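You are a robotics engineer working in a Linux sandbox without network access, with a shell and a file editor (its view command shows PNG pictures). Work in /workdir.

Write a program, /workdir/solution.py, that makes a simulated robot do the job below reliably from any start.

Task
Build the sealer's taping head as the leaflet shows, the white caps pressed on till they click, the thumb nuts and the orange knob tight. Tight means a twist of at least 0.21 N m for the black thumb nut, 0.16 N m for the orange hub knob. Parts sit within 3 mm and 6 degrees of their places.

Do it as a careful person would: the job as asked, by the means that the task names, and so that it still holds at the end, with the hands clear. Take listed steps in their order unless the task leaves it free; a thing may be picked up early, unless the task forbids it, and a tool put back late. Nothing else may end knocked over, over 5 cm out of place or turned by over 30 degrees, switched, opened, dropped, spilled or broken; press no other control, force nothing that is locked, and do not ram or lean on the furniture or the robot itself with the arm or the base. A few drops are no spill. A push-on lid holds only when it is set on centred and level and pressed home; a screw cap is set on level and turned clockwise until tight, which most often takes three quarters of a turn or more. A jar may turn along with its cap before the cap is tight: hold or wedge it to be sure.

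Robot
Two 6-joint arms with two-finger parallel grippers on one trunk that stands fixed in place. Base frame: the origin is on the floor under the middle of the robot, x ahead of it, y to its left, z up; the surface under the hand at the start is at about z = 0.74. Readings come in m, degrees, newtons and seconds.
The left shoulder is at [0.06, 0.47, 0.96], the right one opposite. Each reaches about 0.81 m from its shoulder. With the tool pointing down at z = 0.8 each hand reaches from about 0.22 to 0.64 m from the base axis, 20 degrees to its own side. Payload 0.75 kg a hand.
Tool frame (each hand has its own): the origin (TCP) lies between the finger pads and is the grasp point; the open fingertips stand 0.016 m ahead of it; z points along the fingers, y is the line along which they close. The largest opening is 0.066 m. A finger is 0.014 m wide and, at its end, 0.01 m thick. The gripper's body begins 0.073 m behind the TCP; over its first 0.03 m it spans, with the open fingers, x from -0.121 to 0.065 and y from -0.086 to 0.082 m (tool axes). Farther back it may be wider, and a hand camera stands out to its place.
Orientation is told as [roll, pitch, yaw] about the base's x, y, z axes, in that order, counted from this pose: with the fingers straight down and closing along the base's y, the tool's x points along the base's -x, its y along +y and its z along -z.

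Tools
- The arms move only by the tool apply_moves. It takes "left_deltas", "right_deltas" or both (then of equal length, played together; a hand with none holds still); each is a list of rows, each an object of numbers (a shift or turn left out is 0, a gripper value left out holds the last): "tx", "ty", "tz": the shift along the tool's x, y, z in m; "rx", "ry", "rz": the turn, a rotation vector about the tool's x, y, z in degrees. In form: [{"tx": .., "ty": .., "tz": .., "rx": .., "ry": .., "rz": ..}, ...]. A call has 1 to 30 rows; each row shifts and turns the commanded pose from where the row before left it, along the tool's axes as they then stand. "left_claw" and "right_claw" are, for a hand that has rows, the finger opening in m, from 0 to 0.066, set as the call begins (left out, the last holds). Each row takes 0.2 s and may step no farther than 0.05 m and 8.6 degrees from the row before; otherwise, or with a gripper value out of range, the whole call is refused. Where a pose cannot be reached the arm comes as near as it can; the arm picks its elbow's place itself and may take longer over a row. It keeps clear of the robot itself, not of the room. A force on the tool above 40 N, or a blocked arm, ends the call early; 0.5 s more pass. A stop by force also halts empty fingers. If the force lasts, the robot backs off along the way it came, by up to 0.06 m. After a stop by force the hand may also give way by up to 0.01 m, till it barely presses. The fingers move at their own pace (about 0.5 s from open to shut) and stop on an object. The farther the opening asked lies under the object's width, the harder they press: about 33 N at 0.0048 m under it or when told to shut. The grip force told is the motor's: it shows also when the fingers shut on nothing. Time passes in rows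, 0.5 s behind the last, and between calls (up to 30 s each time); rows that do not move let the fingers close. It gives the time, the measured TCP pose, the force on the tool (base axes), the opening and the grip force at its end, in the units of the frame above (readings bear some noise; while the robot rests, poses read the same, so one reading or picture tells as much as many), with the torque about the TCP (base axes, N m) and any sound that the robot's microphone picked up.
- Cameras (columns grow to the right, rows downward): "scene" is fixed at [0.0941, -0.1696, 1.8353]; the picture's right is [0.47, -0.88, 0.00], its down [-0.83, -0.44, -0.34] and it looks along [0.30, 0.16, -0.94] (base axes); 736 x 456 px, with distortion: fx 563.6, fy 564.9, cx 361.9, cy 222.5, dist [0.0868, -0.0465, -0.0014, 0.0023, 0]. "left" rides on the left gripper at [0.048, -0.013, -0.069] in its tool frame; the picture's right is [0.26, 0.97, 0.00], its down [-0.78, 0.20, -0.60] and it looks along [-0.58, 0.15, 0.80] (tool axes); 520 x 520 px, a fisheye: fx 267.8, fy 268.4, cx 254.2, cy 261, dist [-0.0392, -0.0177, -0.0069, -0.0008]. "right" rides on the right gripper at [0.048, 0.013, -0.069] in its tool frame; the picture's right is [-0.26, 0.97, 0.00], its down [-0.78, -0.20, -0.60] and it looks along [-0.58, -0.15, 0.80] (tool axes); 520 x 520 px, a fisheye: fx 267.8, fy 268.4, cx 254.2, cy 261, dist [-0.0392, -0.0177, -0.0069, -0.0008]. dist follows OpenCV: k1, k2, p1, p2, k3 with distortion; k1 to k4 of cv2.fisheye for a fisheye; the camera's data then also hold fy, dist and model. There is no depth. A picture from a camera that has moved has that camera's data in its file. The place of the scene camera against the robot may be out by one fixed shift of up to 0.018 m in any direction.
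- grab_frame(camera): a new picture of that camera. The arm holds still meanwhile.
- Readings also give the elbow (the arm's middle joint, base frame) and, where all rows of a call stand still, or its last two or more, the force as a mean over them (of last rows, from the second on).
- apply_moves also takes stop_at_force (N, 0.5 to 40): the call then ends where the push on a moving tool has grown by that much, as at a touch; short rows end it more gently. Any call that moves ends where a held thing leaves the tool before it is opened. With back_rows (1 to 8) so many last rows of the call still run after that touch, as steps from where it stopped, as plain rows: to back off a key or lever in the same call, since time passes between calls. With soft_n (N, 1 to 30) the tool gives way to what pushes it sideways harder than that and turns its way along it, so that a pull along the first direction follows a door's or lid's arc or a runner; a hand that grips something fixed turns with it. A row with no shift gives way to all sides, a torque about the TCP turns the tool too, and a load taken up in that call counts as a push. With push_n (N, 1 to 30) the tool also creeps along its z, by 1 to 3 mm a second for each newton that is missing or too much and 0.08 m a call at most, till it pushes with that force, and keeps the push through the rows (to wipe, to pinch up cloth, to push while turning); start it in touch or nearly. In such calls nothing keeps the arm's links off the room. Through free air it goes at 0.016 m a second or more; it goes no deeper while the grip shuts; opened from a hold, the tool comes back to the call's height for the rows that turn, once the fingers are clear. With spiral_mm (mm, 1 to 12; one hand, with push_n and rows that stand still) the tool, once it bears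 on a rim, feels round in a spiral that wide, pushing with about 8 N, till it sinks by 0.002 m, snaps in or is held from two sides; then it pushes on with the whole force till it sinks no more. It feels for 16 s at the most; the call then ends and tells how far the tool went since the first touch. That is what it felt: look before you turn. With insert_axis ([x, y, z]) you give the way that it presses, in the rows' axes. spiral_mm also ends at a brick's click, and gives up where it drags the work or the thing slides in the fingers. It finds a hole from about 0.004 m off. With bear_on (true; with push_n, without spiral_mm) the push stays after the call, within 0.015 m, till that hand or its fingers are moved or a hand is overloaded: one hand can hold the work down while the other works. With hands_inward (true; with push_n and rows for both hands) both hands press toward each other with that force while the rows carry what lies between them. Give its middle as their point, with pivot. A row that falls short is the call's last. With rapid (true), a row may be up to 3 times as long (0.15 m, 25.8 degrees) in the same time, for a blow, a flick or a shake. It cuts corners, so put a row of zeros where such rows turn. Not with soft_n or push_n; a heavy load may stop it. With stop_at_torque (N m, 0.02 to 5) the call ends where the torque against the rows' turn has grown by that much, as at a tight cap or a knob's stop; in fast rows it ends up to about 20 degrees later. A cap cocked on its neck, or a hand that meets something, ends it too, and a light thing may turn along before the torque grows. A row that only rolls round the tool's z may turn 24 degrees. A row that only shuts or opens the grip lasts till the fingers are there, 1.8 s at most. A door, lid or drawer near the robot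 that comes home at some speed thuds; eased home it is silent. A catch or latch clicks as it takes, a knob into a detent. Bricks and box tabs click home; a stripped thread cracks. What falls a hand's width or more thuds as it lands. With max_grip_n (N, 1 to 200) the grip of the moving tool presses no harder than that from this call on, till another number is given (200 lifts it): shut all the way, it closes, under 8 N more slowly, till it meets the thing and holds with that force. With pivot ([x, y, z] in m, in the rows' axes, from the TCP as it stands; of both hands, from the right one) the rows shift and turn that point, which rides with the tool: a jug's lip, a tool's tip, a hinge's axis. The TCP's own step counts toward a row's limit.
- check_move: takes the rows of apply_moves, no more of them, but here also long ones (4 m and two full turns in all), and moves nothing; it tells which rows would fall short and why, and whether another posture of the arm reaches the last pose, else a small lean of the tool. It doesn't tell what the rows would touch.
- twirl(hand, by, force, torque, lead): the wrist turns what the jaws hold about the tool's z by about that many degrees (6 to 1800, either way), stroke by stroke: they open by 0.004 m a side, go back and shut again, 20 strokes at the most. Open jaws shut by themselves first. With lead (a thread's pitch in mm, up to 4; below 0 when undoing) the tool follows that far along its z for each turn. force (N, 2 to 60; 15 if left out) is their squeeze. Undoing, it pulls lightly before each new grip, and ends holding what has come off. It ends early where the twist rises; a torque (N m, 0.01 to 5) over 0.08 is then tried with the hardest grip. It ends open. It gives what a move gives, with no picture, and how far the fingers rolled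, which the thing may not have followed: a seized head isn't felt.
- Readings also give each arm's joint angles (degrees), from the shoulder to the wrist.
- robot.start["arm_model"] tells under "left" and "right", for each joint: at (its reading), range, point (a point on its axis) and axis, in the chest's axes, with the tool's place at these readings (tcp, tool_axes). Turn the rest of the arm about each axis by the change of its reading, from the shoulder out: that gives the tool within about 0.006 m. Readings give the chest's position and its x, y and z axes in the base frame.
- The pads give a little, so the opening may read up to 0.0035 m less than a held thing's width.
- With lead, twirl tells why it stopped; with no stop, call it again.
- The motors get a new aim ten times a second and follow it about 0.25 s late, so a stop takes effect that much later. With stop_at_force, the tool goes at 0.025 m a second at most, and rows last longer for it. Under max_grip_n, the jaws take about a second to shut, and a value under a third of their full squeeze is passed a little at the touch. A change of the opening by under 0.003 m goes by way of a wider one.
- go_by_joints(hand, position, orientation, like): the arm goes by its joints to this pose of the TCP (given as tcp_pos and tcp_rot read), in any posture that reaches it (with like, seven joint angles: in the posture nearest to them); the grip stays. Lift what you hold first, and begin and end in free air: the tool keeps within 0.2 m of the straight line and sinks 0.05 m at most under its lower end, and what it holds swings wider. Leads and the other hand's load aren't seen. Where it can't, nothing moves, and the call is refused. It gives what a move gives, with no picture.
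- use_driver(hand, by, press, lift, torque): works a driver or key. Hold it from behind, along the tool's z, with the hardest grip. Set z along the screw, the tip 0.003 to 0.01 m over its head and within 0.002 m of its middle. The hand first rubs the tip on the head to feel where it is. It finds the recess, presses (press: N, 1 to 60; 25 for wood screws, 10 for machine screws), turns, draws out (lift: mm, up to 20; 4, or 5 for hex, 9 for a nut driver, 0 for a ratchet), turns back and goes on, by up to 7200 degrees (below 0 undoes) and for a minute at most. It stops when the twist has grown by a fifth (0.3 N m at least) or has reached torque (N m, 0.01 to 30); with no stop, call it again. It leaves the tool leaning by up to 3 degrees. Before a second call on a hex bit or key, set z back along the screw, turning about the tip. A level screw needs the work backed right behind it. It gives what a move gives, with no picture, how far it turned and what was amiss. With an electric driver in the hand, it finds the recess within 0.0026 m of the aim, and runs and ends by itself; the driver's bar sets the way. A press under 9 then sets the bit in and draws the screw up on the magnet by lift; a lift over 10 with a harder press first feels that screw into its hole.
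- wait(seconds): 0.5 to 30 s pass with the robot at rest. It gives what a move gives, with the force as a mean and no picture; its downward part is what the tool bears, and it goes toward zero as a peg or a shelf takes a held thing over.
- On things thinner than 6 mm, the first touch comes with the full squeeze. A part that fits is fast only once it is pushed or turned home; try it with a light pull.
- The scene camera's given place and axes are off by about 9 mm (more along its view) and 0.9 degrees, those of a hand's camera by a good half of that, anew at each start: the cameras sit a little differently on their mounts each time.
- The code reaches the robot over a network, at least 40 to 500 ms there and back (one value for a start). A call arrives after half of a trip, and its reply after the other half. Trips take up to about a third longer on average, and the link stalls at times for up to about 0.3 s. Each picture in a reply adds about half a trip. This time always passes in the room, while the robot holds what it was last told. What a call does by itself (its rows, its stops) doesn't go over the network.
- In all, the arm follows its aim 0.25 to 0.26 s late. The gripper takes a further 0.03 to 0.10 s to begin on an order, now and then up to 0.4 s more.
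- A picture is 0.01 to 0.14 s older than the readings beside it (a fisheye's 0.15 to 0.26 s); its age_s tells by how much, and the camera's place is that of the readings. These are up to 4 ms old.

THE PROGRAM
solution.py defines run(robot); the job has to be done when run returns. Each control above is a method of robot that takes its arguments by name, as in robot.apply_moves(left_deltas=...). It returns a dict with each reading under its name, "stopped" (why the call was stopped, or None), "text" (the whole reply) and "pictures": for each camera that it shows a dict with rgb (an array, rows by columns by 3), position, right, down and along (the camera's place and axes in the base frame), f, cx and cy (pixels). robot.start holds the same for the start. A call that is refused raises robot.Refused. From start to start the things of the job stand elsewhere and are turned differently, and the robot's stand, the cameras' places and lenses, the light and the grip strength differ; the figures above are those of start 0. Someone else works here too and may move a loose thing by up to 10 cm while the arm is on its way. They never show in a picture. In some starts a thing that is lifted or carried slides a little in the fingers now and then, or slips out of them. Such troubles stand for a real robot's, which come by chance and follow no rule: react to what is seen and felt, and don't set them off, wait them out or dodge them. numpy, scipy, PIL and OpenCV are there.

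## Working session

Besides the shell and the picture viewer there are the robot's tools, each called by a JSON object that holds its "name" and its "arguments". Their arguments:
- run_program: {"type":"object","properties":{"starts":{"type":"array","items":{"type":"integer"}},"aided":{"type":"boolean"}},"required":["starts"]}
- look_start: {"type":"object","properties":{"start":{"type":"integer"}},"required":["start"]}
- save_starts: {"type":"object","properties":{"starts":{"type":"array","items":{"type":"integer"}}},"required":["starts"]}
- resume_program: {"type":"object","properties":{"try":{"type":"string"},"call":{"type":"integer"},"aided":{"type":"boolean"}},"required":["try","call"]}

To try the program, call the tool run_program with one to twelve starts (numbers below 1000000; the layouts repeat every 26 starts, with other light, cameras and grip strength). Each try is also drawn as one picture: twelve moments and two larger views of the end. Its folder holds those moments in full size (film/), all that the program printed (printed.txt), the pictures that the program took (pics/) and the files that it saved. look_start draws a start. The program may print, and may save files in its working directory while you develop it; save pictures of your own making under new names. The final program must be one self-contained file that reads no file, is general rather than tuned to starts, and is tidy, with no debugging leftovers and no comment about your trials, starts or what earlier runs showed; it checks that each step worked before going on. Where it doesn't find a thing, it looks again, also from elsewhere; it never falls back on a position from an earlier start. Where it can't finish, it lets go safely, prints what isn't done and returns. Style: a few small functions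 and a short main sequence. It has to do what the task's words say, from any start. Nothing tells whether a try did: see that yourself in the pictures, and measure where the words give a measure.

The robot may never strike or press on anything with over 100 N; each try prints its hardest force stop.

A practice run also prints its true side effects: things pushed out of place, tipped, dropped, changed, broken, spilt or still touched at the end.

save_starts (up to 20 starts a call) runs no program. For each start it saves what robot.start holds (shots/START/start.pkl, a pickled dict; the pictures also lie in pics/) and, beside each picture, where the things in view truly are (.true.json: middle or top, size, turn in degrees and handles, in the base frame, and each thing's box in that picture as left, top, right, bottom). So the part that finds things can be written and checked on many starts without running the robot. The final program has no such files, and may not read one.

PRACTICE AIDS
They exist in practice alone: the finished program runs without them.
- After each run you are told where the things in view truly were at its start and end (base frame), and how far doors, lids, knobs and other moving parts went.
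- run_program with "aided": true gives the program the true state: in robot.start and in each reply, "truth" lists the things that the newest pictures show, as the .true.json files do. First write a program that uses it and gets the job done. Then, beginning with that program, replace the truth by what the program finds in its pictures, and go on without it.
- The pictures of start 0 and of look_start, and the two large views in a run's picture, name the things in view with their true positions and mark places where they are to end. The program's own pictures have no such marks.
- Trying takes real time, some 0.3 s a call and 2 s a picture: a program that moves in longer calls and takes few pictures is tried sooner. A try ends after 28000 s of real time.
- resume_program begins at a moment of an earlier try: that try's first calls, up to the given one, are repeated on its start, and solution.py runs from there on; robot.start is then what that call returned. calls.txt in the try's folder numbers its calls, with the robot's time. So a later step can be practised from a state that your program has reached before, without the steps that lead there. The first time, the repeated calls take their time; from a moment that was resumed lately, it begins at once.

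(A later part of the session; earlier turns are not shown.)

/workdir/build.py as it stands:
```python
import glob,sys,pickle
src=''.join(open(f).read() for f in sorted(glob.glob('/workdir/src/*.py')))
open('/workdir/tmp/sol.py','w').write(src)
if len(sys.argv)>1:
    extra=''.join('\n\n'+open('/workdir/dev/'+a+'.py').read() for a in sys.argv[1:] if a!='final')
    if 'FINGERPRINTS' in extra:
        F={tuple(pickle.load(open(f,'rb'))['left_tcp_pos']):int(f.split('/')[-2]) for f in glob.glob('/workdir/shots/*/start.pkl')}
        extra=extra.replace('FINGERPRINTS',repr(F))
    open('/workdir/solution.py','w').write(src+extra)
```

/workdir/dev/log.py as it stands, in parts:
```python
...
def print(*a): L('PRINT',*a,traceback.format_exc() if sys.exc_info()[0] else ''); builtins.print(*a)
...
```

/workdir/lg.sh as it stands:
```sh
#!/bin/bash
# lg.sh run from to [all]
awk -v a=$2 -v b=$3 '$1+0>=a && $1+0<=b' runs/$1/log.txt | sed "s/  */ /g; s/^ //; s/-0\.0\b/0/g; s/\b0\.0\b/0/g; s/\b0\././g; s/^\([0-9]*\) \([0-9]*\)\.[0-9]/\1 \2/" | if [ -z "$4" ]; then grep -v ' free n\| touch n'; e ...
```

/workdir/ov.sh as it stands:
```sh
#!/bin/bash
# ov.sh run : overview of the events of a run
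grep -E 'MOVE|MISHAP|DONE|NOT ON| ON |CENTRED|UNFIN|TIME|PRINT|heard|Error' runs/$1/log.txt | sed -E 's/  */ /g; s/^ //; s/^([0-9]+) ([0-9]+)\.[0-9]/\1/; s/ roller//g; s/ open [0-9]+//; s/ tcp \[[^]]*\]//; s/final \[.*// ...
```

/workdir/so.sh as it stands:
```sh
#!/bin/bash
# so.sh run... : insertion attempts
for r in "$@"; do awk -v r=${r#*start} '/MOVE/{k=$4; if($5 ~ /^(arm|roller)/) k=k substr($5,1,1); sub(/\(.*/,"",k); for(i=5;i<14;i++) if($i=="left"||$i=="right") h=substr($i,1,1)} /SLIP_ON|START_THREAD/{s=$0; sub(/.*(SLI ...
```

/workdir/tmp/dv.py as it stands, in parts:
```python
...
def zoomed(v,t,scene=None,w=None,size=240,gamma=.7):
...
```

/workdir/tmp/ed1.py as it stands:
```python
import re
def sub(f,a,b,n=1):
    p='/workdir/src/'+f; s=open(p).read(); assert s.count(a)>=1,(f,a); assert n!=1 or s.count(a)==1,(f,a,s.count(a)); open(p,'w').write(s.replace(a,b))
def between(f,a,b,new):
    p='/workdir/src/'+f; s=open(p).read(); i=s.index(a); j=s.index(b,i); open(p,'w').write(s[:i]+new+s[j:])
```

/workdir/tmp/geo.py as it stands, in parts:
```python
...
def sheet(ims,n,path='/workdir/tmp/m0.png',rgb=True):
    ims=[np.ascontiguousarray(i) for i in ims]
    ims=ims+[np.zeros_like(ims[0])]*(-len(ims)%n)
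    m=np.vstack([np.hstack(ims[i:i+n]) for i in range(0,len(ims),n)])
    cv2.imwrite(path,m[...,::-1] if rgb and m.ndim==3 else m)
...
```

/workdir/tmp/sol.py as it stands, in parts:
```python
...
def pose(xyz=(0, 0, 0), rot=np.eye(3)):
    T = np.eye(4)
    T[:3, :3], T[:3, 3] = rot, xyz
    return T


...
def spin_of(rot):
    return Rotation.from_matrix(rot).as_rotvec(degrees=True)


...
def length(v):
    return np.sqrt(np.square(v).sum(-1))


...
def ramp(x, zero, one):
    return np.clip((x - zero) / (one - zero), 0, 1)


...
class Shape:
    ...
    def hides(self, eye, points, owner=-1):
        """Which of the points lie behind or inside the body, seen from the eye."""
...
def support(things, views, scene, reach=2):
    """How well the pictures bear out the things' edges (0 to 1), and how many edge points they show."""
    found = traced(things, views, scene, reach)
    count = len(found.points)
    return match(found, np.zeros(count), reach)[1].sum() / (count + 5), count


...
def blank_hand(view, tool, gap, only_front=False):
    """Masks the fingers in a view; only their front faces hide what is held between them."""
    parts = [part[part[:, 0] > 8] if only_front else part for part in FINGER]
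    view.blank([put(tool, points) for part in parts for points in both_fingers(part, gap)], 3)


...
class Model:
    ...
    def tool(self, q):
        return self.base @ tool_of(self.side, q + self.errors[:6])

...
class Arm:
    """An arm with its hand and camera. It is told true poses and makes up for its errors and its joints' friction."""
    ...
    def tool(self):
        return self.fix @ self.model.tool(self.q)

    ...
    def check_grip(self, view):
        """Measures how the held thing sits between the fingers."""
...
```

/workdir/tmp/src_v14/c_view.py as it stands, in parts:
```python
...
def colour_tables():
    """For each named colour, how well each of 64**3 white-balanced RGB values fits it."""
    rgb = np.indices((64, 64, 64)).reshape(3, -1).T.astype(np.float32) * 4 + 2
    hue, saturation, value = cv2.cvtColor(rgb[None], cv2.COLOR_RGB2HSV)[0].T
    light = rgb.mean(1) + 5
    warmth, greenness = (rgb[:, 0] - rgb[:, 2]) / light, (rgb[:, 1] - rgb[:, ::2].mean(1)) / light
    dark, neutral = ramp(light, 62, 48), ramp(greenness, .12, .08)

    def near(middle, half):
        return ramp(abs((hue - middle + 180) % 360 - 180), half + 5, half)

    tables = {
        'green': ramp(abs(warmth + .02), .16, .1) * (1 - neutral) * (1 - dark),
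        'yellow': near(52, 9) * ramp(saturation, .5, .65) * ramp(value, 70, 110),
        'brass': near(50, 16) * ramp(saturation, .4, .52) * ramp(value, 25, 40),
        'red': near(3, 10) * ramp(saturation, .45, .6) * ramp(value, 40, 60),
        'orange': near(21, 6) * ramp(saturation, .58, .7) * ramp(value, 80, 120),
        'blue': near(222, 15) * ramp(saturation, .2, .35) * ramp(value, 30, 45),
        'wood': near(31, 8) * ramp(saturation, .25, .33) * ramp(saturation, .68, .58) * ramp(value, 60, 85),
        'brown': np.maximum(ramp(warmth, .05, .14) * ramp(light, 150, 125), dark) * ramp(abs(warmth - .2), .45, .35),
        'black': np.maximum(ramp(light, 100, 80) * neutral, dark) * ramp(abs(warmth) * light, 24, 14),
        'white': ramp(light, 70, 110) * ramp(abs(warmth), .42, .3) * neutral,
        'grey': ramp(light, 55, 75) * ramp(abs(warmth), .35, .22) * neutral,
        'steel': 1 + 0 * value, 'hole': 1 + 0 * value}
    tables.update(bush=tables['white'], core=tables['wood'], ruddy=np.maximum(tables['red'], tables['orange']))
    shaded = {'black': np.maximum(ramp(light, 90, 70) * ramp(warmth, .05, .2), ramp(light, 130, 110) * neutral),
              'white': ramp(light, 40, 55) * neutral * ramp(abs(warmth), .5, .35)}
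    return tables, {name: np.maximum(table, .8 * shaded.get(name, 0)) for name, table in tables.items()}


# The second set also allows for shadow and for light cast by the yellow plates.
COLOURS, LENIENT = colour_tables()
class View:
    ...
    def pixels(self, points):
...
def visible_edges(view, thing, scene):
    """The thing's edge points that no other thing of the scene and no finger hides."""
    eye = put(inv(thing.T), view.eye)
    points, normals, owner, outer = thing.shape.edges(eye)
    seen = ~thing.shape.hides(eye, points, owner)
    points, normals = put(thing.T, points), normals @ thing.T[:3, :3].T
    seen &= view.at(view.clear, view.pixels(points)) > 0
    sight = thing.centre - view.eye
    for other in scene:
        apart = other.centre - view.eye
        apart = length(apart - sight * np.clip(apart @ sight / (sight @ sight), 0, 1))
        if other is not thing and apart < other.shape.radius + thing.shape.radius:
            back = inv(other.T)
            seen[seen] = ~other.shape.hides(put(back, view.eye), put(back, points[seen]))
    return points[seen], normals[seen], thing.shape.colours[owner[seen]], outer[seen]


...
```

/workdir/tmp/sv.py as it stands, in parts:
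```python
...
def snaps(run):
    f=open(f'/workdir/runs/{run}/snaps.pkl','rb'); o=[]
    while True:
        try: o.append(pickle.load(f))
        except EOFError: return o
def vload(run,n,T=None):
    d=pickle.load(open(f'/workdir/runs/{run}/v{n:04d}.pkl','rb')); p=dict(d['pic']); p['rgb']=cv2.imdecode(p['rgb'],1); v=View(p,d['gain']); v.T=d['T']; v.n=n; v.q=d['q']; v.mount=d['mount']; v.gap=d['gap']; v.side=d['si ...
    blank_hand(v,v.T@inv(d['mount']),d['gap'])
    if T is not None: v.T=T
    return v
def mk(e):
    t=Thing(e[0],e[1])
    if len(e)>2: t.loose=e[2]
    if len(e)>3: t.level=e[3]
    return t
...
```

```bash
cd /workdir; for r in 57 58 59 64 74 76; do echo -n "== $r "; grep -E "TIGHTEN|stroke n|call stop_at_torque" runs/017_start$r/log.txt | awk '/TIGHTEN/{k=0; printf "\n"; next} /call/{s=$0; sub(/.* T\[/,"",s); split(s,a,/[] ]/); tz=a[3]; row=$0; sub(/.*in row /,"",row); sub(/ .*/,"",row); why=($0 ~ /left the tool/)?"L":"T"; next} /stroke/{k++; if($NF=="inf") printf " %d%s:%s%s/%s", k,($4=="n4"?"s":""),why,row,tz}'; echo; done | sed 's/0\././g'; W=200 ./lg.sh 017_start58 995 1012 all | grep -v "free n"
```

```text
== 57 
 8:T19/-.06 13:T24/-.03 16:T4/-.37 17s:T3/-.36 18s:T3/-.31
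 13s:T3/-.30 14s:T3/-.32
 12:T28/-.26 14s:T3/-.07
 4:T4/-.14
== 58 

 13:L30/.04 14s:T4/-.40 17:L30/.03 19:L30/-.02 22:L30/.02 28:L30/.05 30:L30/-.09 32:L29/-.06 33s:T3/-.23
 4:T5/-.26 7s:T3/-.31 8s:T5/-.32



== 59 
 12:T25/-.24
 7:T12/-.08 16:T3/-.30 17s:T3/-.20 18s:T4/-.35
 14:L15/-.06 16s:T6/-.27
 6s:T8/-.08
== 64 
 15:L28/.00 17:L21/-.03 18s:T3/-.16 19s:T3/-.19
 13s:T4/-.38 14s:T5/-.39
 14:T5/-.28 15s:T3/-.24 16s:T5/-.28

== 74 
 12:T22/-.29 13s:T3/-.32 14s:T3/-.35
 3:T23/-.03 5:T25/-.04 7:T19/-.02 16:L26/.01 17s:T3/-.38 18s:T2/-.39
 4:T5/-.10 6:T4/-.06 10:T8/-.08 13:T10/-.09 16:T6/-.07 18:T5/-.12 23:T12/-.34
 5:T11/-.04 34s:T3/-.40
== 76 
 4:T5/-.04 12:T5/-.07 14:T6/-.14 15s:T7/-.10 16s:T5/-.08
 14:L23/-.03 15s:T3/-.19 16s:T2/-.25

995 2568 stroke n14 .22999999999999998 -> .07
996 2570 call right_claw=0 max_grip_n=26 gap 27.0 grip 25.6 F[-5.8 -4.0 1.1] T[.00 .13 -.01] 
997 2579 r touch n13 to [518.8 -134.9 842.1] miss [-1.1 1.5 2.6][.2 -.1 .4] F[-17.8 -13.4 .3] T[.28 -.37 .10]
1000 2589 stroke n14 .22999999999999998 -> .1
1001 2591 call right_claw=0 max_grip_n=26 gap 26.9 grip 24.9 F[-11.0 -7.0 .4] T[-.11 -.20 .00] 
1002 2599 r touch n13 to [518.8 -134.9 842.1] miss [-1.9 3.1 6.3][.3 -.3 .9] F[-12.7 -8.8 3.9] T[.06 -.21 .27]
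1005 2609 stroke n14 .22999999999999998 -> .27
1006 2611 call right_claw=0 max_grip_n=26 gap 26.3 grip 25.8 F[8.5 6.0 5.2] T[-.26 .41 .00] 
1007 2618 call stop_at_torque=.23 gap .1 grip 25.4 F[-6.6 -5.2 -.5] T[.11 -.19 .04] stopped in row 30 (right hand): the held thing left the tool
1007 2618 . []
1008 2619 r touch n13 to [518.8 -134.9 842.1] miss [9.3 -15.2 3.2][-1.1 -.6 -1.3] F[1.9 1.8 -.6] T[-.13 .02 -.04]
1012 2630 stroke n14 .22999999999999998 -> inf
```

```bash
cd /workdir; ./so.sh 017_start52 017_start55 017_start57 017_start58 017_start59 017_start64 017_start69 017_start74 017_start76 | sed -E 's/\| [0-9]+:[0-9]+ [lr] [0-9] \[[^]]*\] ok \[[^]]*\]//g; s/\[([-0-9. ]*)\]/(\1)/g' | cut -c1-900;  W=100 ./ov.sh 017_start69 | cut -c1-400 | head -16
```

```text
blacka: 52:79 l 3 (-.8 -.1 59.8) ok (-1.2 .2 49.9)        
blackr: 52:260 r 3 (.1 -.1 56.4) SP FAIL (1.3 -5.2 50.0) | 52:284 r 4 (-.1 -.1 55.9) SP FAIL (1.9 .3 49.9)   | 58:250 r 3 (1.6 -3.2 57.2) SP FAIL (-.9 -6.1 50.5) | 58:275 r 4 (.9 .0 53.8) SP FAIL (-1.1 -2.1 51.5) | 58:292 r 6 (-.2 -.3 56.3) SP FAIL (.2 -5.2 51.3) | 58:331 r 3 (.1 -.3 56.2) SP FAIL (1.4 -4.0 51.2) | 58:351 r 4 (-.3 .9 54.2) SP FAIL (.4 -.9 51.3) | 58:369 r 6 (-.8 .5 55.3) SP FAIL (2.3 -4.5 51.3)   | 64:259 r 3 (.7 1.0 55.6) SP FAIL (.7 -3.3 50.4) | 64:282 r 4 (-.3 -1.0 56.2) SP FAIL (.8 -2.0 50.6)  | 69:249 r 3 (-1.3 -1.2 56.2) SP FAIL (.1 -5.5 50.3) | 69:266 r 4 (.4 .7 54.6) SP FAIL (.9 -2.2 50.7) | 69:284 r 6 (-.9 .4 55.1) SP ok (.8 -5.0 -.5) | 74:270 r 3 (-.6 1.1 54.4) SP ok (-.7 -4.1 -1.6) | 76:283 r 3 (-.6 -1.3 56.7) SP FAIL (.1 -3.1 50.5) 
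bluea: 52:122 l 3 (.0 .1 57.4) ok (-1.0 -.8 51.2)   | 58:121 l 3 (2.0 -1.6 55.4) SP ok (-.7 .6 17.0)  | 64:136 r 3 (-.6 -1.0 60.1) SP ok (2.8 -3.1 35.6)   | 74:118 l 3 (-.4 -.6 58.9) SP FAIL (2.1 14.1 10.9)   
brassr: 57:488 r 3 (.2 -.1 58.4) ok (1.1 .6 51.7)      
cap: 52:335 r 0 (.7 .4 9.0) ok (-.5 -.1 3.6)      | 59:432 r 0 (-.3 -.6 12.9) FAIL (-.8 .7 6.2)    | 69:315 r 0 (.8 .5 9.6) FAIL (-2.0 -1.5 7.0)    | 74:351 r 0 (.2 -.1 13.0) FAIL (-.6 1.0 6.5)   
cover: 57:628 l 3 (-.1 -.6 15.4) ok (-.7 .2 4.1)     
hub: 57:981 r 3 (.5 .6 79.8) ok (0 .6 68.4)     
knob: 57:1032 r 0 (.1 .3 18.2) ok (.7 -.2 8.7)    
link: 52:167 l 3 (.1 1.4 17.4) ok (0 .1 8.0)        
nut: 57:654 r 0 (-.2 .3 11.5) ok (.0 .7 8.6)    | 58:915 r 0 (.5 .2 13.3) FAIL (2.9 2.8 22.2) | 58:928 r 3 (.1 .9 11.6) SP ok (-1.1 1.1 6.4) | 58:1213 r 0 (.1 .1 12.6) FAIL (1.7 .3 20.7) | 58:1227 r 3 (.7 -.1 12.2) SP ok (.6 2.4 7.0)  | 59:885 r 0 (.6 .7 11.9) FAIL (4.6 -1.3 20.3) | 59:902 r 3 (-.2 -.6 10.2) SP ok (-1.3 1.2 7.1)   | 64:859 r 0 (1.0 1.1 12.3) FAIL (1.4 .6 16.9) | 64:873 r 3 (.1 .0 11.9) SP ok (1.8 .8 4.5)      | 76:825 r 0 (-.3 -.7 11.6) FAIL (-.9 -.2 15.5) | 76:837 r 3 (.4 .0 12.5) SP ok (.8 -.5 6.8) | 76:956 r 0 (1.3 -.1 12.5) FAIL (1.7 -2.4 22.1) | 76:973 r 3 (-.2 .8 11.6) SP ok (-.4 .3 5.8)
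redr: 52:201 r 3 (-.8 -.7 59.1) SP FAIL (-1.7 7.1 50.2)    | 59:182 l 3 (-.6 .0 55.1) SP FAIL (1.0 -1.4 50.6) | 59:203 l 4 (-.3 .6 55.2) SP FAIL (1.3 2.2 50.0) | 59:223 l 6 (-.1 1.1 56.0) SP FAIL (2.4 -3.1 50.3) | 59:263 l 3 (.5 -.6 56.3) SP FAIL (.2 3.1 50.6) | 59:289 l 4 (.5 -1.3 55.6) SP FAIL (.8 1.2 50.5) | 59:311 l 6 (.1 .2 55.8) SP FAIL (1.1 -2.4 50.8)     | 76:208 r 3 (.7 .5 54.7) SP FAIL (-1.1 -2.9 50.7) | 76:231 r 4 (-.5 1.0 54.9) SP ok (-1.6 .5 -.7)
roll: 57:1004 l 3 (.9 .4 45.7) ok (-2.3 2.5 31.6)    
tube: 57:540 r 3 (-1.9 -.6 75.1) SP ok (1.1 1.1 -1.1)                 
whiter: 57:457 r 3 (-.9 -1.6 57.3) ok (.5 2.0 48.9)              

63 MOVE black arm(353 176 773 t0L s0.53) l c0 0>0  | 87 DONE black arm
87 MOVE brass(332 -121 766 t0L s0.61) r c0 0>0 via [314 -50 740]
104 MOVE blue arm(531 147 773 t0L s0.52) l c4 0>0 via [374 146 740]
124 MOVE blue arm(357 179 773 t0L s0.46) r c2 -35>-35  | 154 DONE blue arm | 170 CENTRED -0 -1.0
170 MOVE link(533 282 761 t0L s0.46) l c1 15>15  | 202 DONE link
202 MOVE red(544 -310 775 t0L s0.72) r c0 0>0  | 232 DONE red
232 MOVE black(619 -555 765 t0L s0.76) r c0 5>5  | 302 DONE black
302 MOVE cap(408 -433 756 t0L s0.54) r c0 -0>0  | 343 ON cap | 355 heard: snap | 357 DONE cap
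357 MOVE cap(436 -553 746 t0L s0.54) r c0 0>0  | 377 ON cap | 385 heard: snap | 387 DONE cap | 489 NOT CENTRED -0 0.3
489 MOVE white(502 -247 751 t90L s0.61) r c6 -30>60 via [312 -170 740]
508 MOVE white(314 -169 767 t0L s0.44) r c0 20>20  | 532 DONE white
532 MOVE brass(314 -51 767 t0L s0.41) r c0 -5>-5  | 557 DONE brass
557 MOVE white(528 -212 752 t90L s0.62) r c6 10>10 via [312 -143 751]
573 MOVE white(313 -169 752 t90L s0.72) r c3 45>-45  | 613 NOT ON white
613 MOVE white(512 -158 752 t90L s0.62) r c5 45>-45  | 655 NOT ON white
```

```bash
cd /workdir; W=150 ./lg.sh 017_start59 176 226 all | sed 's/ T\[.*\]//' | cut -c1-135 | grep -v "fit blue\|fit link"
```

```text
177 465 l free n39 to [344.5 107.0 846.4] miss [-.4 -.3 -2.1][.2 .2 -.1] F[5.5 -7.9 -4.4]
178 465 fit red roller v178 moved [-.6 -.1 -.7][0 -.2 0] sup .72/180 at [345.5 106.3 870.2] 
178 465 cam v178 moved [-.3 .3 -.1][-.03 -.09 -.09] sup .52/825
178 465 fit black arm v178 moved [0 .1 0][0 0 -.3] sup .43/208 at [395.2 136.2 788.8] yaw -150.5
179 469 l free n3 to [344.3 107.3 832.4] miss [-.1 -.3 -1.2][.2 .2 .1] F[.6 -.9 3.3]
180 469 fit red roller v180 moved [0 0 0][0 0 0] sup .72/180 at [346.0 106.8 855.9] 
180 469 cam v180 moved [-.1 -.1 -.3][-.05 -.08 .01] sup .51/781
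180 469 fit black arm v180 moved [.1 0 0][0 0 0] sup .45/182 at [395.1 136.1 788.8] yaw -150.5
181 472 l free n1 to [344.2 107.3 825.4] miss [.1 .7 .2][-.1 -.2 .1] F[1.2 -.6 3.5]
181 472 lined 1.5 [.1 .7 .2]
182 474 l touch n2 to [344.2 107.3 817.6] miss [.5 .3 -.5][0 -.2 0] F[1.0 -.9 2.1]
182 474 SLIP_ON 3 [-.6 0 55.1]
182 474 lined .8 [.5 .3 -.5]
183 476 l touch n4 to [344.7 107.6 807.6] miss [.4 -1.9 4.8][-.4 -.2 .1] F[-2.1 .1 9.8]
184 478 l free n1 to [345.2 105.6 818.4] miss [.3 .6 0][-.1 0 0] F[-.4 -.5 -7.2]
185 480 l free n1 to [344.2 107.3 818.4] miss [.7 .4 -2.0][.2 .1 -.2] F[-7.2 8.2 -.4]
186 482 l free n1 to [344.2 107.3 816.3] miss [-.1 -.4 .6][0 -.2 0] F[8.9 -9.7 -3.9]
186 482 lined .8 [-.1 -.4 -.7]
187 485 l touch n4 to [344.1 106.9 807.6] miss [-.5 -2.9 5.0][-.6 0 0] F[-.1 -1.0 6.8]
188 487 l free n1 to [343.6 104.0 818.6] miss [.3 1.6 -1.0][.3 -.2 -.1] F[.3 -.7 -5.9]
189 488 l free n1 to [344.2 107.3 817.6] miss [-.3 -.9 1.7][-.1 0 -.1] F[-1.3 .9 -6.1]
190 490 l free n1 to [344.2 107.3 819.4] miss [1.1 0 .8][0 -.2 -.2] F[1.0 -2.5 -5.5]
191 492 l free n1 to [344.2 107.3 820.1] miss [.7 -.4 .5][-.1 0 0] F[5.5 -6.1 -4.4]
192 494 l free n1 to [344.2 107.3 820.1] miss [.7 -.2 .6][0 -.1 0] F[7.7 -7.2 -3.1]
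193 495 l free n1 to [344.2 107.3 820.1] miss [-.2 .9 -.4][0 0 0] F[7.6 -8.6 -2.7]
193 495 lined .8 [-.2 .9 2.1]
194 498 l touch n5 to [344.0 108.2 807.6] miss [-.4 -1.4 5.0][-.2 -.3 -.2] F[1.6 -1.9 8.1]
195 516 call push_n=8 spiral_mm=3 gap 47.6 grip 33.1 F[-7.9 5.4 5.8]
196 517 -> False [1.0 -1.4 50.6] F[-1.2 2.3 -1.2]
197 519 l free n3 to [342.7 108.1 837.6] miss [-.4 1.0 -3.0][.2 0 0] F[-.6 -.3 -6.8]
197 519 AIM_AT
198 522 l free n5 to [344.2 107.3 846.4] miss [.3 -.4 -.3][-.1 -.1 -.1] F[1.2 .3 -7.0]
199 522 fit red roller v199 moved [0 0 0][0 -.1 0] sup .72/180 at [346.1 106.5 870.9] 
199 522 cam v199 moved [-.1 .5 -.1][-.01 -.10 -.06] sup .52/817
199 522 fit black arm v199 moved [-.4 -.2 0][0 0 .7] sup .42/208 at [395.6 136.2 788.8] yaw -149.8
200 526 l free n3 to [345.0 106.8 832.4] miss [0 -.9 .5][.1 -.2 .2] F[-.5 -.5 3.4]
201 526 fit red roller v201 moved [0 0 0][0 0 0] sup .73/180 at [346.8 106.0 857.5] 
201 526 cam v201 moved [-.5 -.4 -.3][-.06 .01 -.05] sup .51/790
201 526 fit black arm v201 moved [-.1 -.1 0][0 0 .1] sup .44/183 at [395.6 136.3 788.8] yaw -149.7
202 529 l free n1 to [345.1 106.8 825.4] miss [.8 .7 0][0 0 0] F[.4 -3.0 2.6]
202 529 lined 1.5 [.8 .7 0]
203 531 l touch n2 to [345.1 106.8 817.6] miss [.6 -.3 -.4][-.2 .1 -.1] F[.8 -1.5 2.0]
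203 531 SLIP_ON 4 [-.3 .6 55.2]
203 531 lined .8 [.6 -.3 -.4]
204 534 l touch n4 to [345.7 106.5 807.6] miss [-.5 -1.9 5.0][-.4 -.2 0] F[.9 -2.2 12.3]
205 536 l free n1 to [345.2 104.6 818.6] miss [-.1 .6 -.4][.1 -.2 -.1] F[2.0 -2.8 -6.2]
206 537 l free n1 to [345.1 106.8 818.1] miss [.3 -.3 .1][-.2 -.2 .1] F[-5.4 6.5 .3]
206 537 lined .8 [.3 -.3 .6]
207 540 l touch n4 to [345.4 106.5 807.6] miss [-.3 -1.5 4.8][-.4 -.3 -.1] F[.2 -2.0 11.6]
208 542 l free n1 to [345.1 105.1 818.4] miss [.5 .1 .9][.1 0 .2] F[3.5 -4.5 -5.2]
209 544 l free n1 to [345.1 106.8 819.2] miss [-1.1 .1 .3][.2 .2 0] F[-7.0 8.2 .5]
210 545 l free n1 to [345.1 106.8 819.6] miss [-1.0 .3 -.6][.1 .1 0] F[.5 -.6 2.6]
211 547 l free n1 to [345.1 106.8 819.0] miss [.9 -.6 .3][0 .1 0] F[-8.2 8.4 -.7]
212 549 l free n1 to [345.1 106.8 819.3] miss [-2.0 -1.4 -.9][0 0 -.1] F[8.4 -10.0 -2.8]
213 551 l free n1 to [345.1 106.8 818.4] miss [-1.1 .4 .6][.1 .1 0] F[.1 -.8 -7.0]
213 551 lined .8 [-1.1 .4 1.4]
214 554 l touch n4 to [344.0 107.3 807.6] miss [.6 -1.5 5.0][-.4 -.2 0] F[-.6 -1.6 8.6]
215 571 call push_n=8 spiral_mm=4 gap 47.6 grip 33.2 F[4.0 -6.7 14.7] the left tool went since the first touch: [.0004, -.0009, -.0003
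216 573 -> False [1.3 2.2 50.0] F[-1.8 1.9 1.5]
217 575 l free n3 to [345.1 104.2 837.0] miss [-.5 1.2 -2.1][.1 -.1 -.1] F[.4 -.4 -6.9]
217 575 AIM_AT
218 578 l free n5 to [345.1 106.8 846.4] miss [-.5 -.2 -1.2][0 .1 .2] F[.1 -.7 -6.5]
219 578 fit red roller v219 moved [0 0 0][0 -.1 0] sup .73/179 at [346.2 106.3 870.3] 
219 578 cam v219 moved [-.1 .3 -.2][-.02 -.11 -.08] sup .52/815
219 578 fit black arm v219 moved [-.1 0 0][0 0 2.6] sup .39/237 at [396.3 135.3 788.8] yaw -147.2
220 582 l free n3 to [347.1 103.6 832.4] miss [.2 -.7 .4][.1 -.1 -.1] F[-6.3 8.2 0]
221 582 fit red roller v221 moved [0 0 0][0 0 0] sup .72/180 at [348.6 102.4 857.7] 
221 582 cam v221 moved [-.1 .1 -.2][-.04 -.02 -.04] sup .51/789
221 582 fit black arm v221 moved [0 0 0][0 0 0] sup .44/183 at [396.3 135.4 788.8] yaw -147.2
222 585 l free n1 to [347.1 103.6 825.4] miss [.1 -.3 .1][0 -.2 0] F[1.1 -2.0 3.2]
222 585 lined 1.5 [.1 -.3 .1]
223 587 l touch n2 to [347.1 103.6 817.6] miss [.7 -.8 .4][0 -.1 -.1] F[.4 -1.8 3.4]
223 587 SLIP_ON 6 [-.1 1.1 56.0]
224 589 l free n1 to [347.1 103.6 818.0] miss [.6 .8 -2.1][0 .2 -.1] F[1.2 -2.3 2.4]
225 590 l free n1 to [347.1 103.6 815.9] miss [.4 1.2 -.5][.1 .2 -.1] F[.9 -.8 2.0]
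226 592 l free n1 to [347.1 103.6 815.6] miss [-.2 .8 -.6][.1 .2 -.1] F[1.5 -.5 2.4]
```

```bash
cd /workdir; for a in "59 150 183 black" "58 215 251 blue" "64 235 260 blue" "69 222 250 blue" "52 176 202 black" "76 180 209 black"; do set -- $a; echo -n "$1: "; ./lg.sh 017_start$1 $2 $3 | grep -E "fit $4 arm|AIM_AT|EXAMINE" | awk '/AIM|EXAM/{printf " %s",$3; next}{printf " %s(%s)",$NF,$(NF-6)}'; echo; done; cd tmp; python3 sv.py 017_start59 1.5 178 180
```

```text
59:  EXAMINE -150.2(.40/351) AIM_AT -150.5(.43/208) -150.5(.45/182)
58:  AIM_AT 147.6(.38/9) EXAMINE 148.1(.44/339) AIM_AT 147.7(.41/158) 147.2(.40/159)
64:  EXAMINE 147.9(.51/336) AIM_AT 147.7(.45/234) 147.7(.45/231)
69:  EXAMINE 148.7(.47/334) AIM_AT 148.4(.48/250) 148.4(.45/243)
52:  EXAMINE -148.2(.41/349) AIM_AT -148.2(.42/81) -148.2(.45/65)
76:  EXAMINE -146.9(.36/369) AIM_AT -146.9(.43/319) -146.7(.41/288)
```

View /workdir/tmp/m0.png

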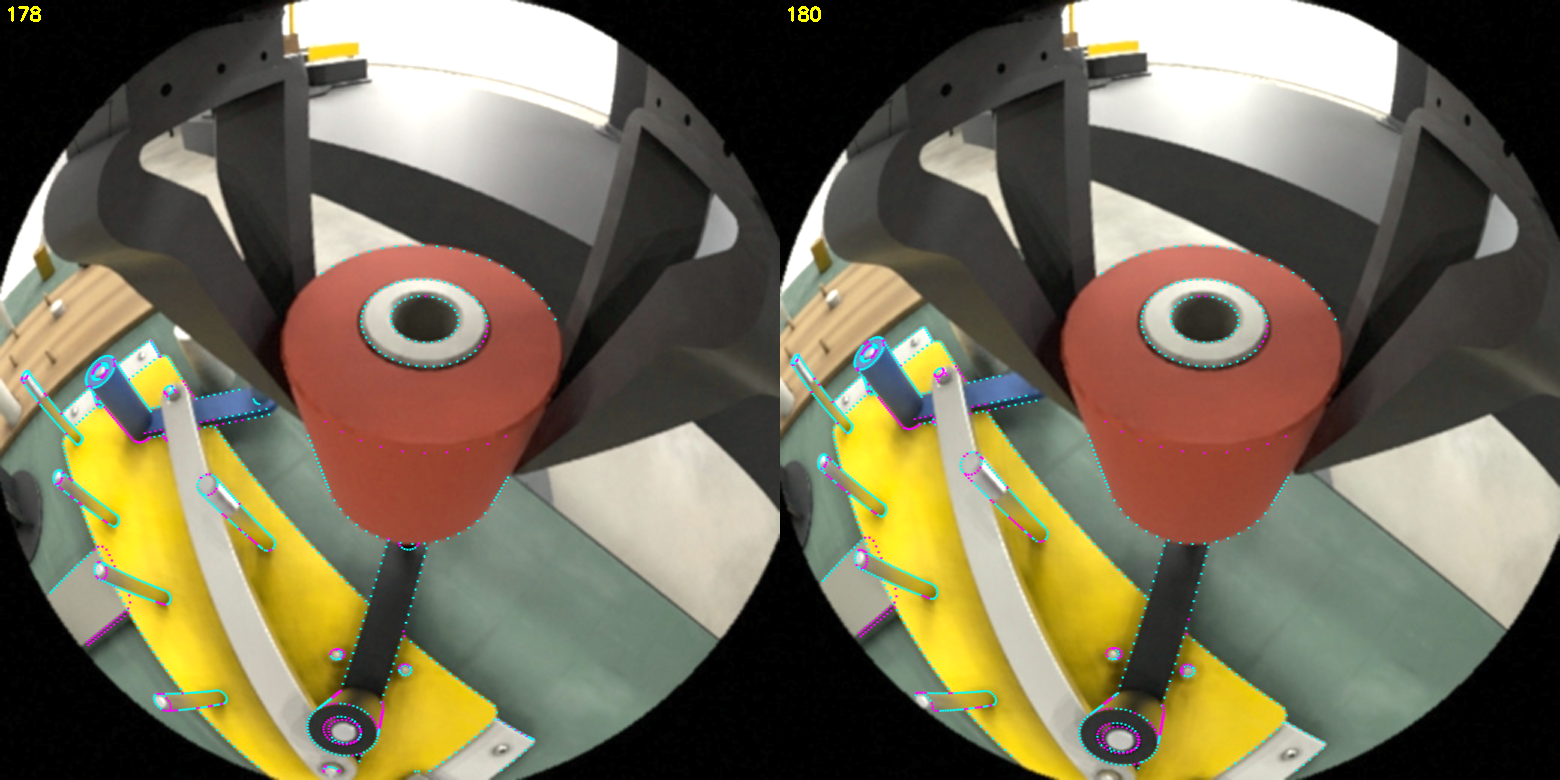

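```bash
cd /workdir/tmp; cat t43.py; python3 t43.py 017 | tail -30 | cut -c1-200; ls -t *.py | head -12
```

```text
import glob,re,sys,collections
D=collections.defaultdict(list); G=collections.defaultdict(list)
for d in sorted(glob.glob('/workdir/runs/%s_*'%sys.argv[1])):
    s=d.split('start')[1]; L=open(d+'/log.txt').read().split('\n'); mode=None
    for i,l in enumerate(L):
        w=l.split()
        if len(w)>2 and w[2] in('MOVE','AIM_AT','EXAMINE','PUT_DOWN','CENTRE_SWINGS'): mode=w[2]
        if len(w)>3 and w[2]=='MOVE': kind=re.search(r'MOVE ([a-z ]*)\(',l).group(1); tl=re.search(r'tilt (\S*)',l); tl=tl and tl.group(1)
        m=re.search(r' (DONE|NOT ON|ON) ([a-z ]*)$',l)
        if m:
            for p in L[i-1::-1]:
                if 'fit '+m.group(2)+' v' in p:
                    D[m.group(2)].append(re.search(r'sup (\S*)/',p).group(1)[1:]+('' if m.group(1)!='NOT ON' else 'N')); break
        m=re.search(r'fit ([a-z ]*) v(\d+) moved \[([^\]]*)\]\[([^\]]*)\] sup (\S*)',l)
        if m and mode in('AIM_AT','PUT_DOWN') and m.group(1)==kind and float(l.split('at [')[1].split()[2].rstrip(']'))>795+0*1 and ('arm' not in kind or 'yaw' in l):
            t=[float(x) for x in m.group(3).split()]; r=[float(x) for x in m.group(4).split()]
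            if max(map(abs,t))>3 or max(map(abs,r[:2]))>3.5 or float(m.group(5).split('/')[0])<.25: G[kind].append('%s:%s(%s) [%s][%s] %s'%(s,m.group(2),tl,m.group(3),m.group(4),m.group(5)))
for k,v in D.items(): print(k,' '.join(sorted(v)))
for k,v in G.items(): print('GRIP',k,' | '.join(v).replace('-0.0','0').replace('0.','.'))
black arm .37 .39 .39 .40 .41 .41 .42 .42 .43
blue arm .03N .41 .41 .42 .42 .44 .45 .45 .45 .46N .47
link .41 .42 .44 .45 .45 .46 .47 .53 .73N
red roller .74 .75 .75 .76 .76 .76 .76 .77
black roller .70 .70 .72 .73 .73 .73 .74 .76
cap .47 .50 .51 .51 .51 .51 .51 .51 .52 .52 .52 .52 .52 .52 .52 .52 .53 .53 .54 .54 .54 .54 .54 .55 .55 .56 .56 .56
white roller .03N .04N .47 .53 .53 .54 .56 .56 .60 .62 .64 .64 .66 .70 .75
brass roller .34 .34 .35 .35 .36 .36 .38
tube .14 .17 .45 .48 .49 .49 .49 .50 .50 .50 .50 .51 .51 .52 .53 .53 .53 .54
cover .34 .54 .57 .58 .58 .60
nut .40 .43 .43 .44 .44 .44 .44 .44 .45 .46 .46 .47 .47 .47 .48 .48 .48 .50 .51 .51 .51 .52 .52 .52 .52 .52 .52 .52 .53 .53 .53 .54 .54 .54 .54 .55 .56 .56
hub .32 .33 .33 .34 .34 .36
roll .46 .48 .48 .52 .54
knob .33 .36 .38 .40 .48 .50 .52 .53 .54 .54
GRIP roll 57:1001(50>50) [-1.8 .7 1.4][1.1 -.8 1.0] .21/212 | 57:1003(50>50) [-.1 .3 .3][.2 .4 -.2] .24/215 | 58:1445(50>50) [-1.8 -.1 .7][-1.0 -.3 .4] .19/119 | 59:1170(30>30) [-3.7 -1.2 1.8][-.5 .0 
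GRIP nut 58:913(45>-45) [.3 -.4 .9][0 -5.1 -.6] .32/98 | 59:781(-10>-10) [-.2 0 .1][.0 1.3 .0] .22/101 | 64:870(-0>0) [-3.9 .3 -1.1][0 .2 0] .34/102 | 76:822(0>0) [.9 .3 2.1][.0 5.0 0] .34/83
GRIP knob 58:1473(45>45) [-.1 -.1 -1.1][-.1 -1.0 -.5] .23/219 | 58:1475(45>45) [.2 0 -.6][-.2 .1 -.4] .22/219 | 74:1207(45>45) [-.3 -.3 -.1][.0 -.4 -.2] .20/208 | 74:1209(45>45) [-.1 0 .1][0 -.6 .1] .
GRIP cover 59:731(1>5) [-.8 -.3 5.2][-.2 -.9 -2.0] .56/247
GRIP blue arm 64:128(-45>-45) [1.0 .5 1.0][0 4.6 .7] .29/244 | 64:130(-45>-45) [.9 -.2 .7][.8 4.6 -.6] .34/249 | 64:134(-45>-45) [-1.0 -.5 -.2][.8 -4.1 2.9] .35/225 | 74:115(-20>-20) [-3.2 .3 -.4][-.2
GRIP tube 64:636(-40>-40) [.6 -1.1 3.8][1.7 13.1 3.7] .46/116 | 74:661(-40>-40) [.4 -.6 3.3][.8 14.4 1.7] .51/119
GRIP white roller 69:585(45>-45) [1.4 -1.5 3.9][.9 14.3 1.4] .62/121 | 69:628(45>-45) [1.3 -.5 3.1][.3 15.6 .2] .60/110
GRIP black roller 76:279(0>0) [-.2 .5 3.2][.4 -1.0 0] .69/170
GRIP hub 76:1102(20>20) [-3.6 .3 1.4][.2 -.4 1.4] .34/284
t54.py
t53.py
ps.py
t52.py
sol.py
solution_017.py
t51.py
t50.py
t43.py
zv.py
t30.py
ed3.py
```

```bash
cd /workdir/tmp; cat > t55.py <<'E'
from sv import *
def grip_case(run,n):
    s=[s for s in snaps(run) if s['views'][-1][0]==n and s['tag']=='grip'][0]
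    v=vload(run,n,s['views'][-1][1]); t=mk(s['scene'][s['ks'][0]]); return v,t,s['T0']
if __name__=='__main__':
  ims=[]
  for run,n in (('017_start64',636),('017_start69',585),('017_start64',128),('017_start58',1445)):
    v,t,T0=grip_case(run,n); tool=v.T@inv(v.mount); blank_hand(v,tool,v.gap,True); T1=t.T
    for T in (T0,T1):
        t.T=T; print(t.kind,support([t],[v],[])); ims.append(zoomed(v,t,[],260 if t.kind!='roll' else 480,400))
  sheet(ims,4)
E
python3 t55.py
```

```text
tube (np.float64(0.3291927863063553), 93)
tube (np.float64(0.4579505211251903), 116)
white roller (np.float64(0.28172256737332796), 102)
white roller (np.float64(0.6602498148057194), 121)
blue arm (np.float64(0.1569693950680946), 267)
blue arm (np.float64(0.2941911918245979), 244)
roll (np.float64(0.04009097878287636), 115)
roll (np.float64(0.1895580883250703), 119)
```

View /workdir/tmp/m0.png

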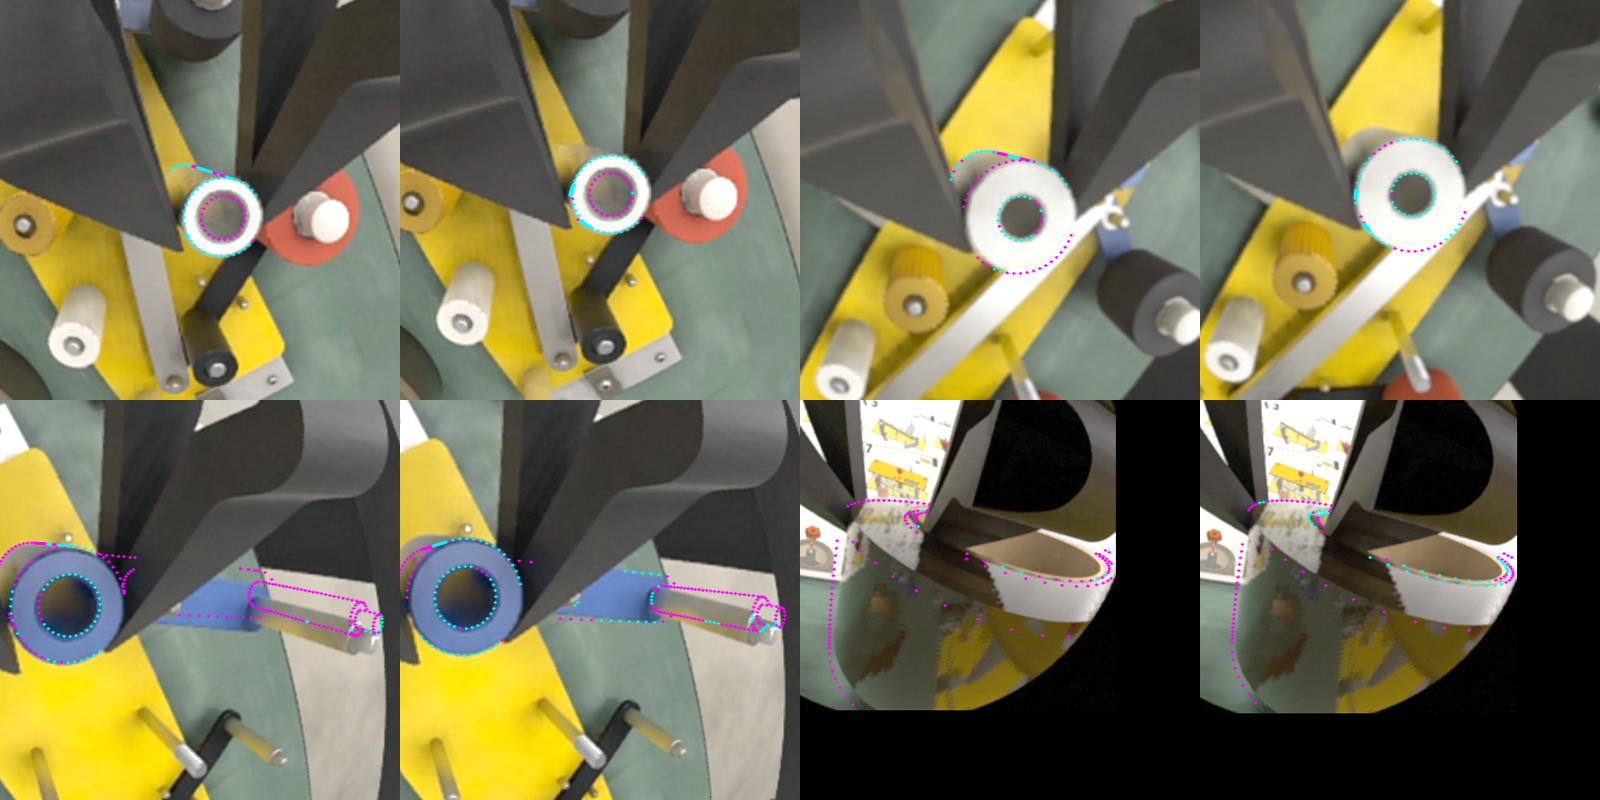

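```bash
cd /workdir/tmp; rm -rf src_v15; cp -r ../src src_v15; cat > ed10.py <<'E'
from ed1 import *
sub('c_view.py','''    """The thing's edge points that no other thing of the scene and no finger hides."""''','''    """The thing's edge points that no other thing of the scene and no finger hides; from close by, one to a pixel or two."""''')
sub('c_view.py','''    sight = thing.centre - view.eye
    for other in scene:''','''    sight = thing.centre - view.eye
    if length(sight) < 140:
        first = np.unique(view.pixels(points) // 2.5 @ (1, 1000), return_index=True)[1]
        seen &= np.isin(np.arange(len(seen)), first)
    for other in scene:''')
sub('c_view.py','''ramp(abs(warmth), .5, .35)}''','''ramp(abs(warmth), .5, .35), 'brown': .6}''')
sub('c_view.py','''# The second set also allows for shadow and for light cast by the yellow plates.''','''# The second set also allows for shadow, for light cast by the yellow plates and for the tape's gloss.''')
E
python3 ed10.py; cd ..; python3 build.py; cd tmp; cat > t56.py <<'E'
from sv import *
import glob,os,collections
class A: pass
D=collections.defaultdict(list)
for run in sys.argv[1:]:
    run='017_start'+run
    for s in snaps(run):
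        if s['tag']!='grip': continue
        n=s['views'][-1][0]; v=vload(run,n,s['views'][-1][1]); t=mk(s['scene'][s['ks'][0]]); T1=t.T
        a=A(); a.held=t; a.model=A(); a.model.mount=v.mount; a.gap=v.gap; tool=v.T@inv(v.mount); a.grip=inv(tool)@s['T0']
        Arm.check_grip(a,v); F=tool@pose((2,0,8)); d0=inv(F)@t.T@inv(s['T0'])@F; foot=(t.T-T1)[:3,3]
        D[t.kind].append(t.support)
        if length(foot)>1.2 or abs(spin_of(d0[:3,:3])[:2]).max()>3.5: print(run[9:],n,t.kind,'moved',d0[:3,3].round(1),spin_of(d0[:3,:3]).round(1),'vs old foot',foot.round(1),'%.2f'%t.support)
print(' | '.join('%s %.2f %.2f'%(k,min(v),np.median(v)) for k,v in D.items()))
E
export OMP_NUM_THREADS=1 OPENBLAS_NUM_THREADS=1; (python3 t56.py 64 69 58 > oA.txt & python3 t56.py 74 76 57 > oB.txt; wait); cat oA.txt oB.txt | sed 's/  */ /g'
```

```text
64 128 blue arm moved [-0.7 -0.1 2.5] [-1. 0.6 3.2] vs old foot [-2.4 -2.3 -1.9] 0.42
64 130 blue arm moved [ 0.2 0.1 -0.3] [0. 0.2 0.1] vs old foot [-0.9 -4.2 0.6] 0.38
64 132 blue arm moved [-2.4 -0.3 0.5] [-1.5 -8.4 3. ] vs old foot [-1.9 -7.7 -0.9] 0.42
64 134 blue arm moved [-0.9 -0.2 -0.8] [ 0.1 -4.6 2.6] vs old foot [ 0.7 -0.8 0.6] 0.35
64 636 tube moved [-0.5 -0.2 0.8] [0.1 0.2 0.1] vs old foot [ 0.1 -14.1 -0.2] 0.35
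69 585 white roller moved [-0.5 -0.7 0.9] [-0.2 -0.8 -1.1] vs old foot [11.8 -8.2 -0.6] 0.42
69 587 white roller moved [-1.5 0.7 -2.8] [ -0.9 -15.1 -2.2] vs old foot [11.7 -8.2 3.2] 0.60
69 628 white roller moved [-0.5 -0.1 0.6] [0. 0. 0.1] vs old foot [10.5 -9.8 -1.6] 0.43
69 630 white roller moved [-1.2 0.2 -2.9] [ -0.1 -15.4 -0.3] vs old foot [11. -9.8 3.7] 0.61
58 911 nut moved [-1.6 0. 1.7] [ 0.2 -4.5 1.2] vs old foot [ 0.1 0. -0.9] 0.30
58 913 nut moved [-0.2 0.1 1.7] [ 0.2 -4.5 1. ] vs old foot [ 0.1 0.4 -0.9] 0.35
58 1445 roll moved [-2.4 -0.3 1.6] [-1.4 -1.3 -0.6] vs old foot [ 1.9 -1.8 0.1] 0.28
black arm 0.38 0.41 | blue arm 0.35 0.42 | link 0.44 0.47 | red roller 0.68 0.70 | black roller 0.56 0.67 | cap 0.33 0.41 | white roller 0.42 0.54 | brass roller 0.33 0.41 | tube 0.34 0.45 | cover 0.54 0.57 | nut 0.29 0.37 | hub 0.32 0.34 | roll 0.28 0.37 | knob 0.22 0.34
74 115 blue arm moved [-0.4 0.2 -0.1] [ 0. 1.1 -1.3] vs old foot [ 0.2 -10.4 -0.6] 0.32
74 135 blue arm moved [ 0.3 -0.1 -0.3] [-0.2 -1.1 0.1] vs old foot [ -1. -10.4 -2.6] 0.40
74 137 blue arm moved [-0.8 0.2 0.9] [ 0.3 -0.2 -0.1] vs old foot [-0.5 0.4 -1.4] 0.26
74 661 tube moved [-0.4 -0.1 0.7] [-0.1 -0. -0.2] vs old foot [ -1.9 -15.1 -0.4] 0.37
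74 663 tube moved [ 0.3 0.3 -3.2] [ -0.8 -14.3 -1.8] vs old foot [ -1.8 -14. 3.5] 0.39
76 169 link moved [0. 1.3 2. ] [-1.3 -3.5 0.5] vs old foot [ 0. -0.2 0.1] 0.43
76 822 nut moved [0.9 0.3 2. ] [-0. 6.1 0. ] vs old foot [-0.2 -0. 0.1] 0.35
76 1155 roll moved [-2.7 -0.1 1.8] [ 0.5 -4.1 -3.5] vs old foot [ 0. 2.9 -0.4] 0.25
76 1179 roll moved [-0.9 -0.7 0.1] [ -0.5 -19.7 -0.9] vs old foot [0.3 0.2 0.1] 0.36
nut 0.28 0.35 | black arm 0.36 0.40 | blue arm 0.26 0.40 | link 0.38 0.45 | red roller 0.53 0.66 | black roller 0.61 0.67 | cap 0.32 0.43 | white roller 0.42 0.55 | brass roller 0.38 0.44 | tube 0.37 0.53 | cover 0.39 0.43 | hub 0.32 0.35 | roll 0.25 0.35 | knob 0.18 0.26
```

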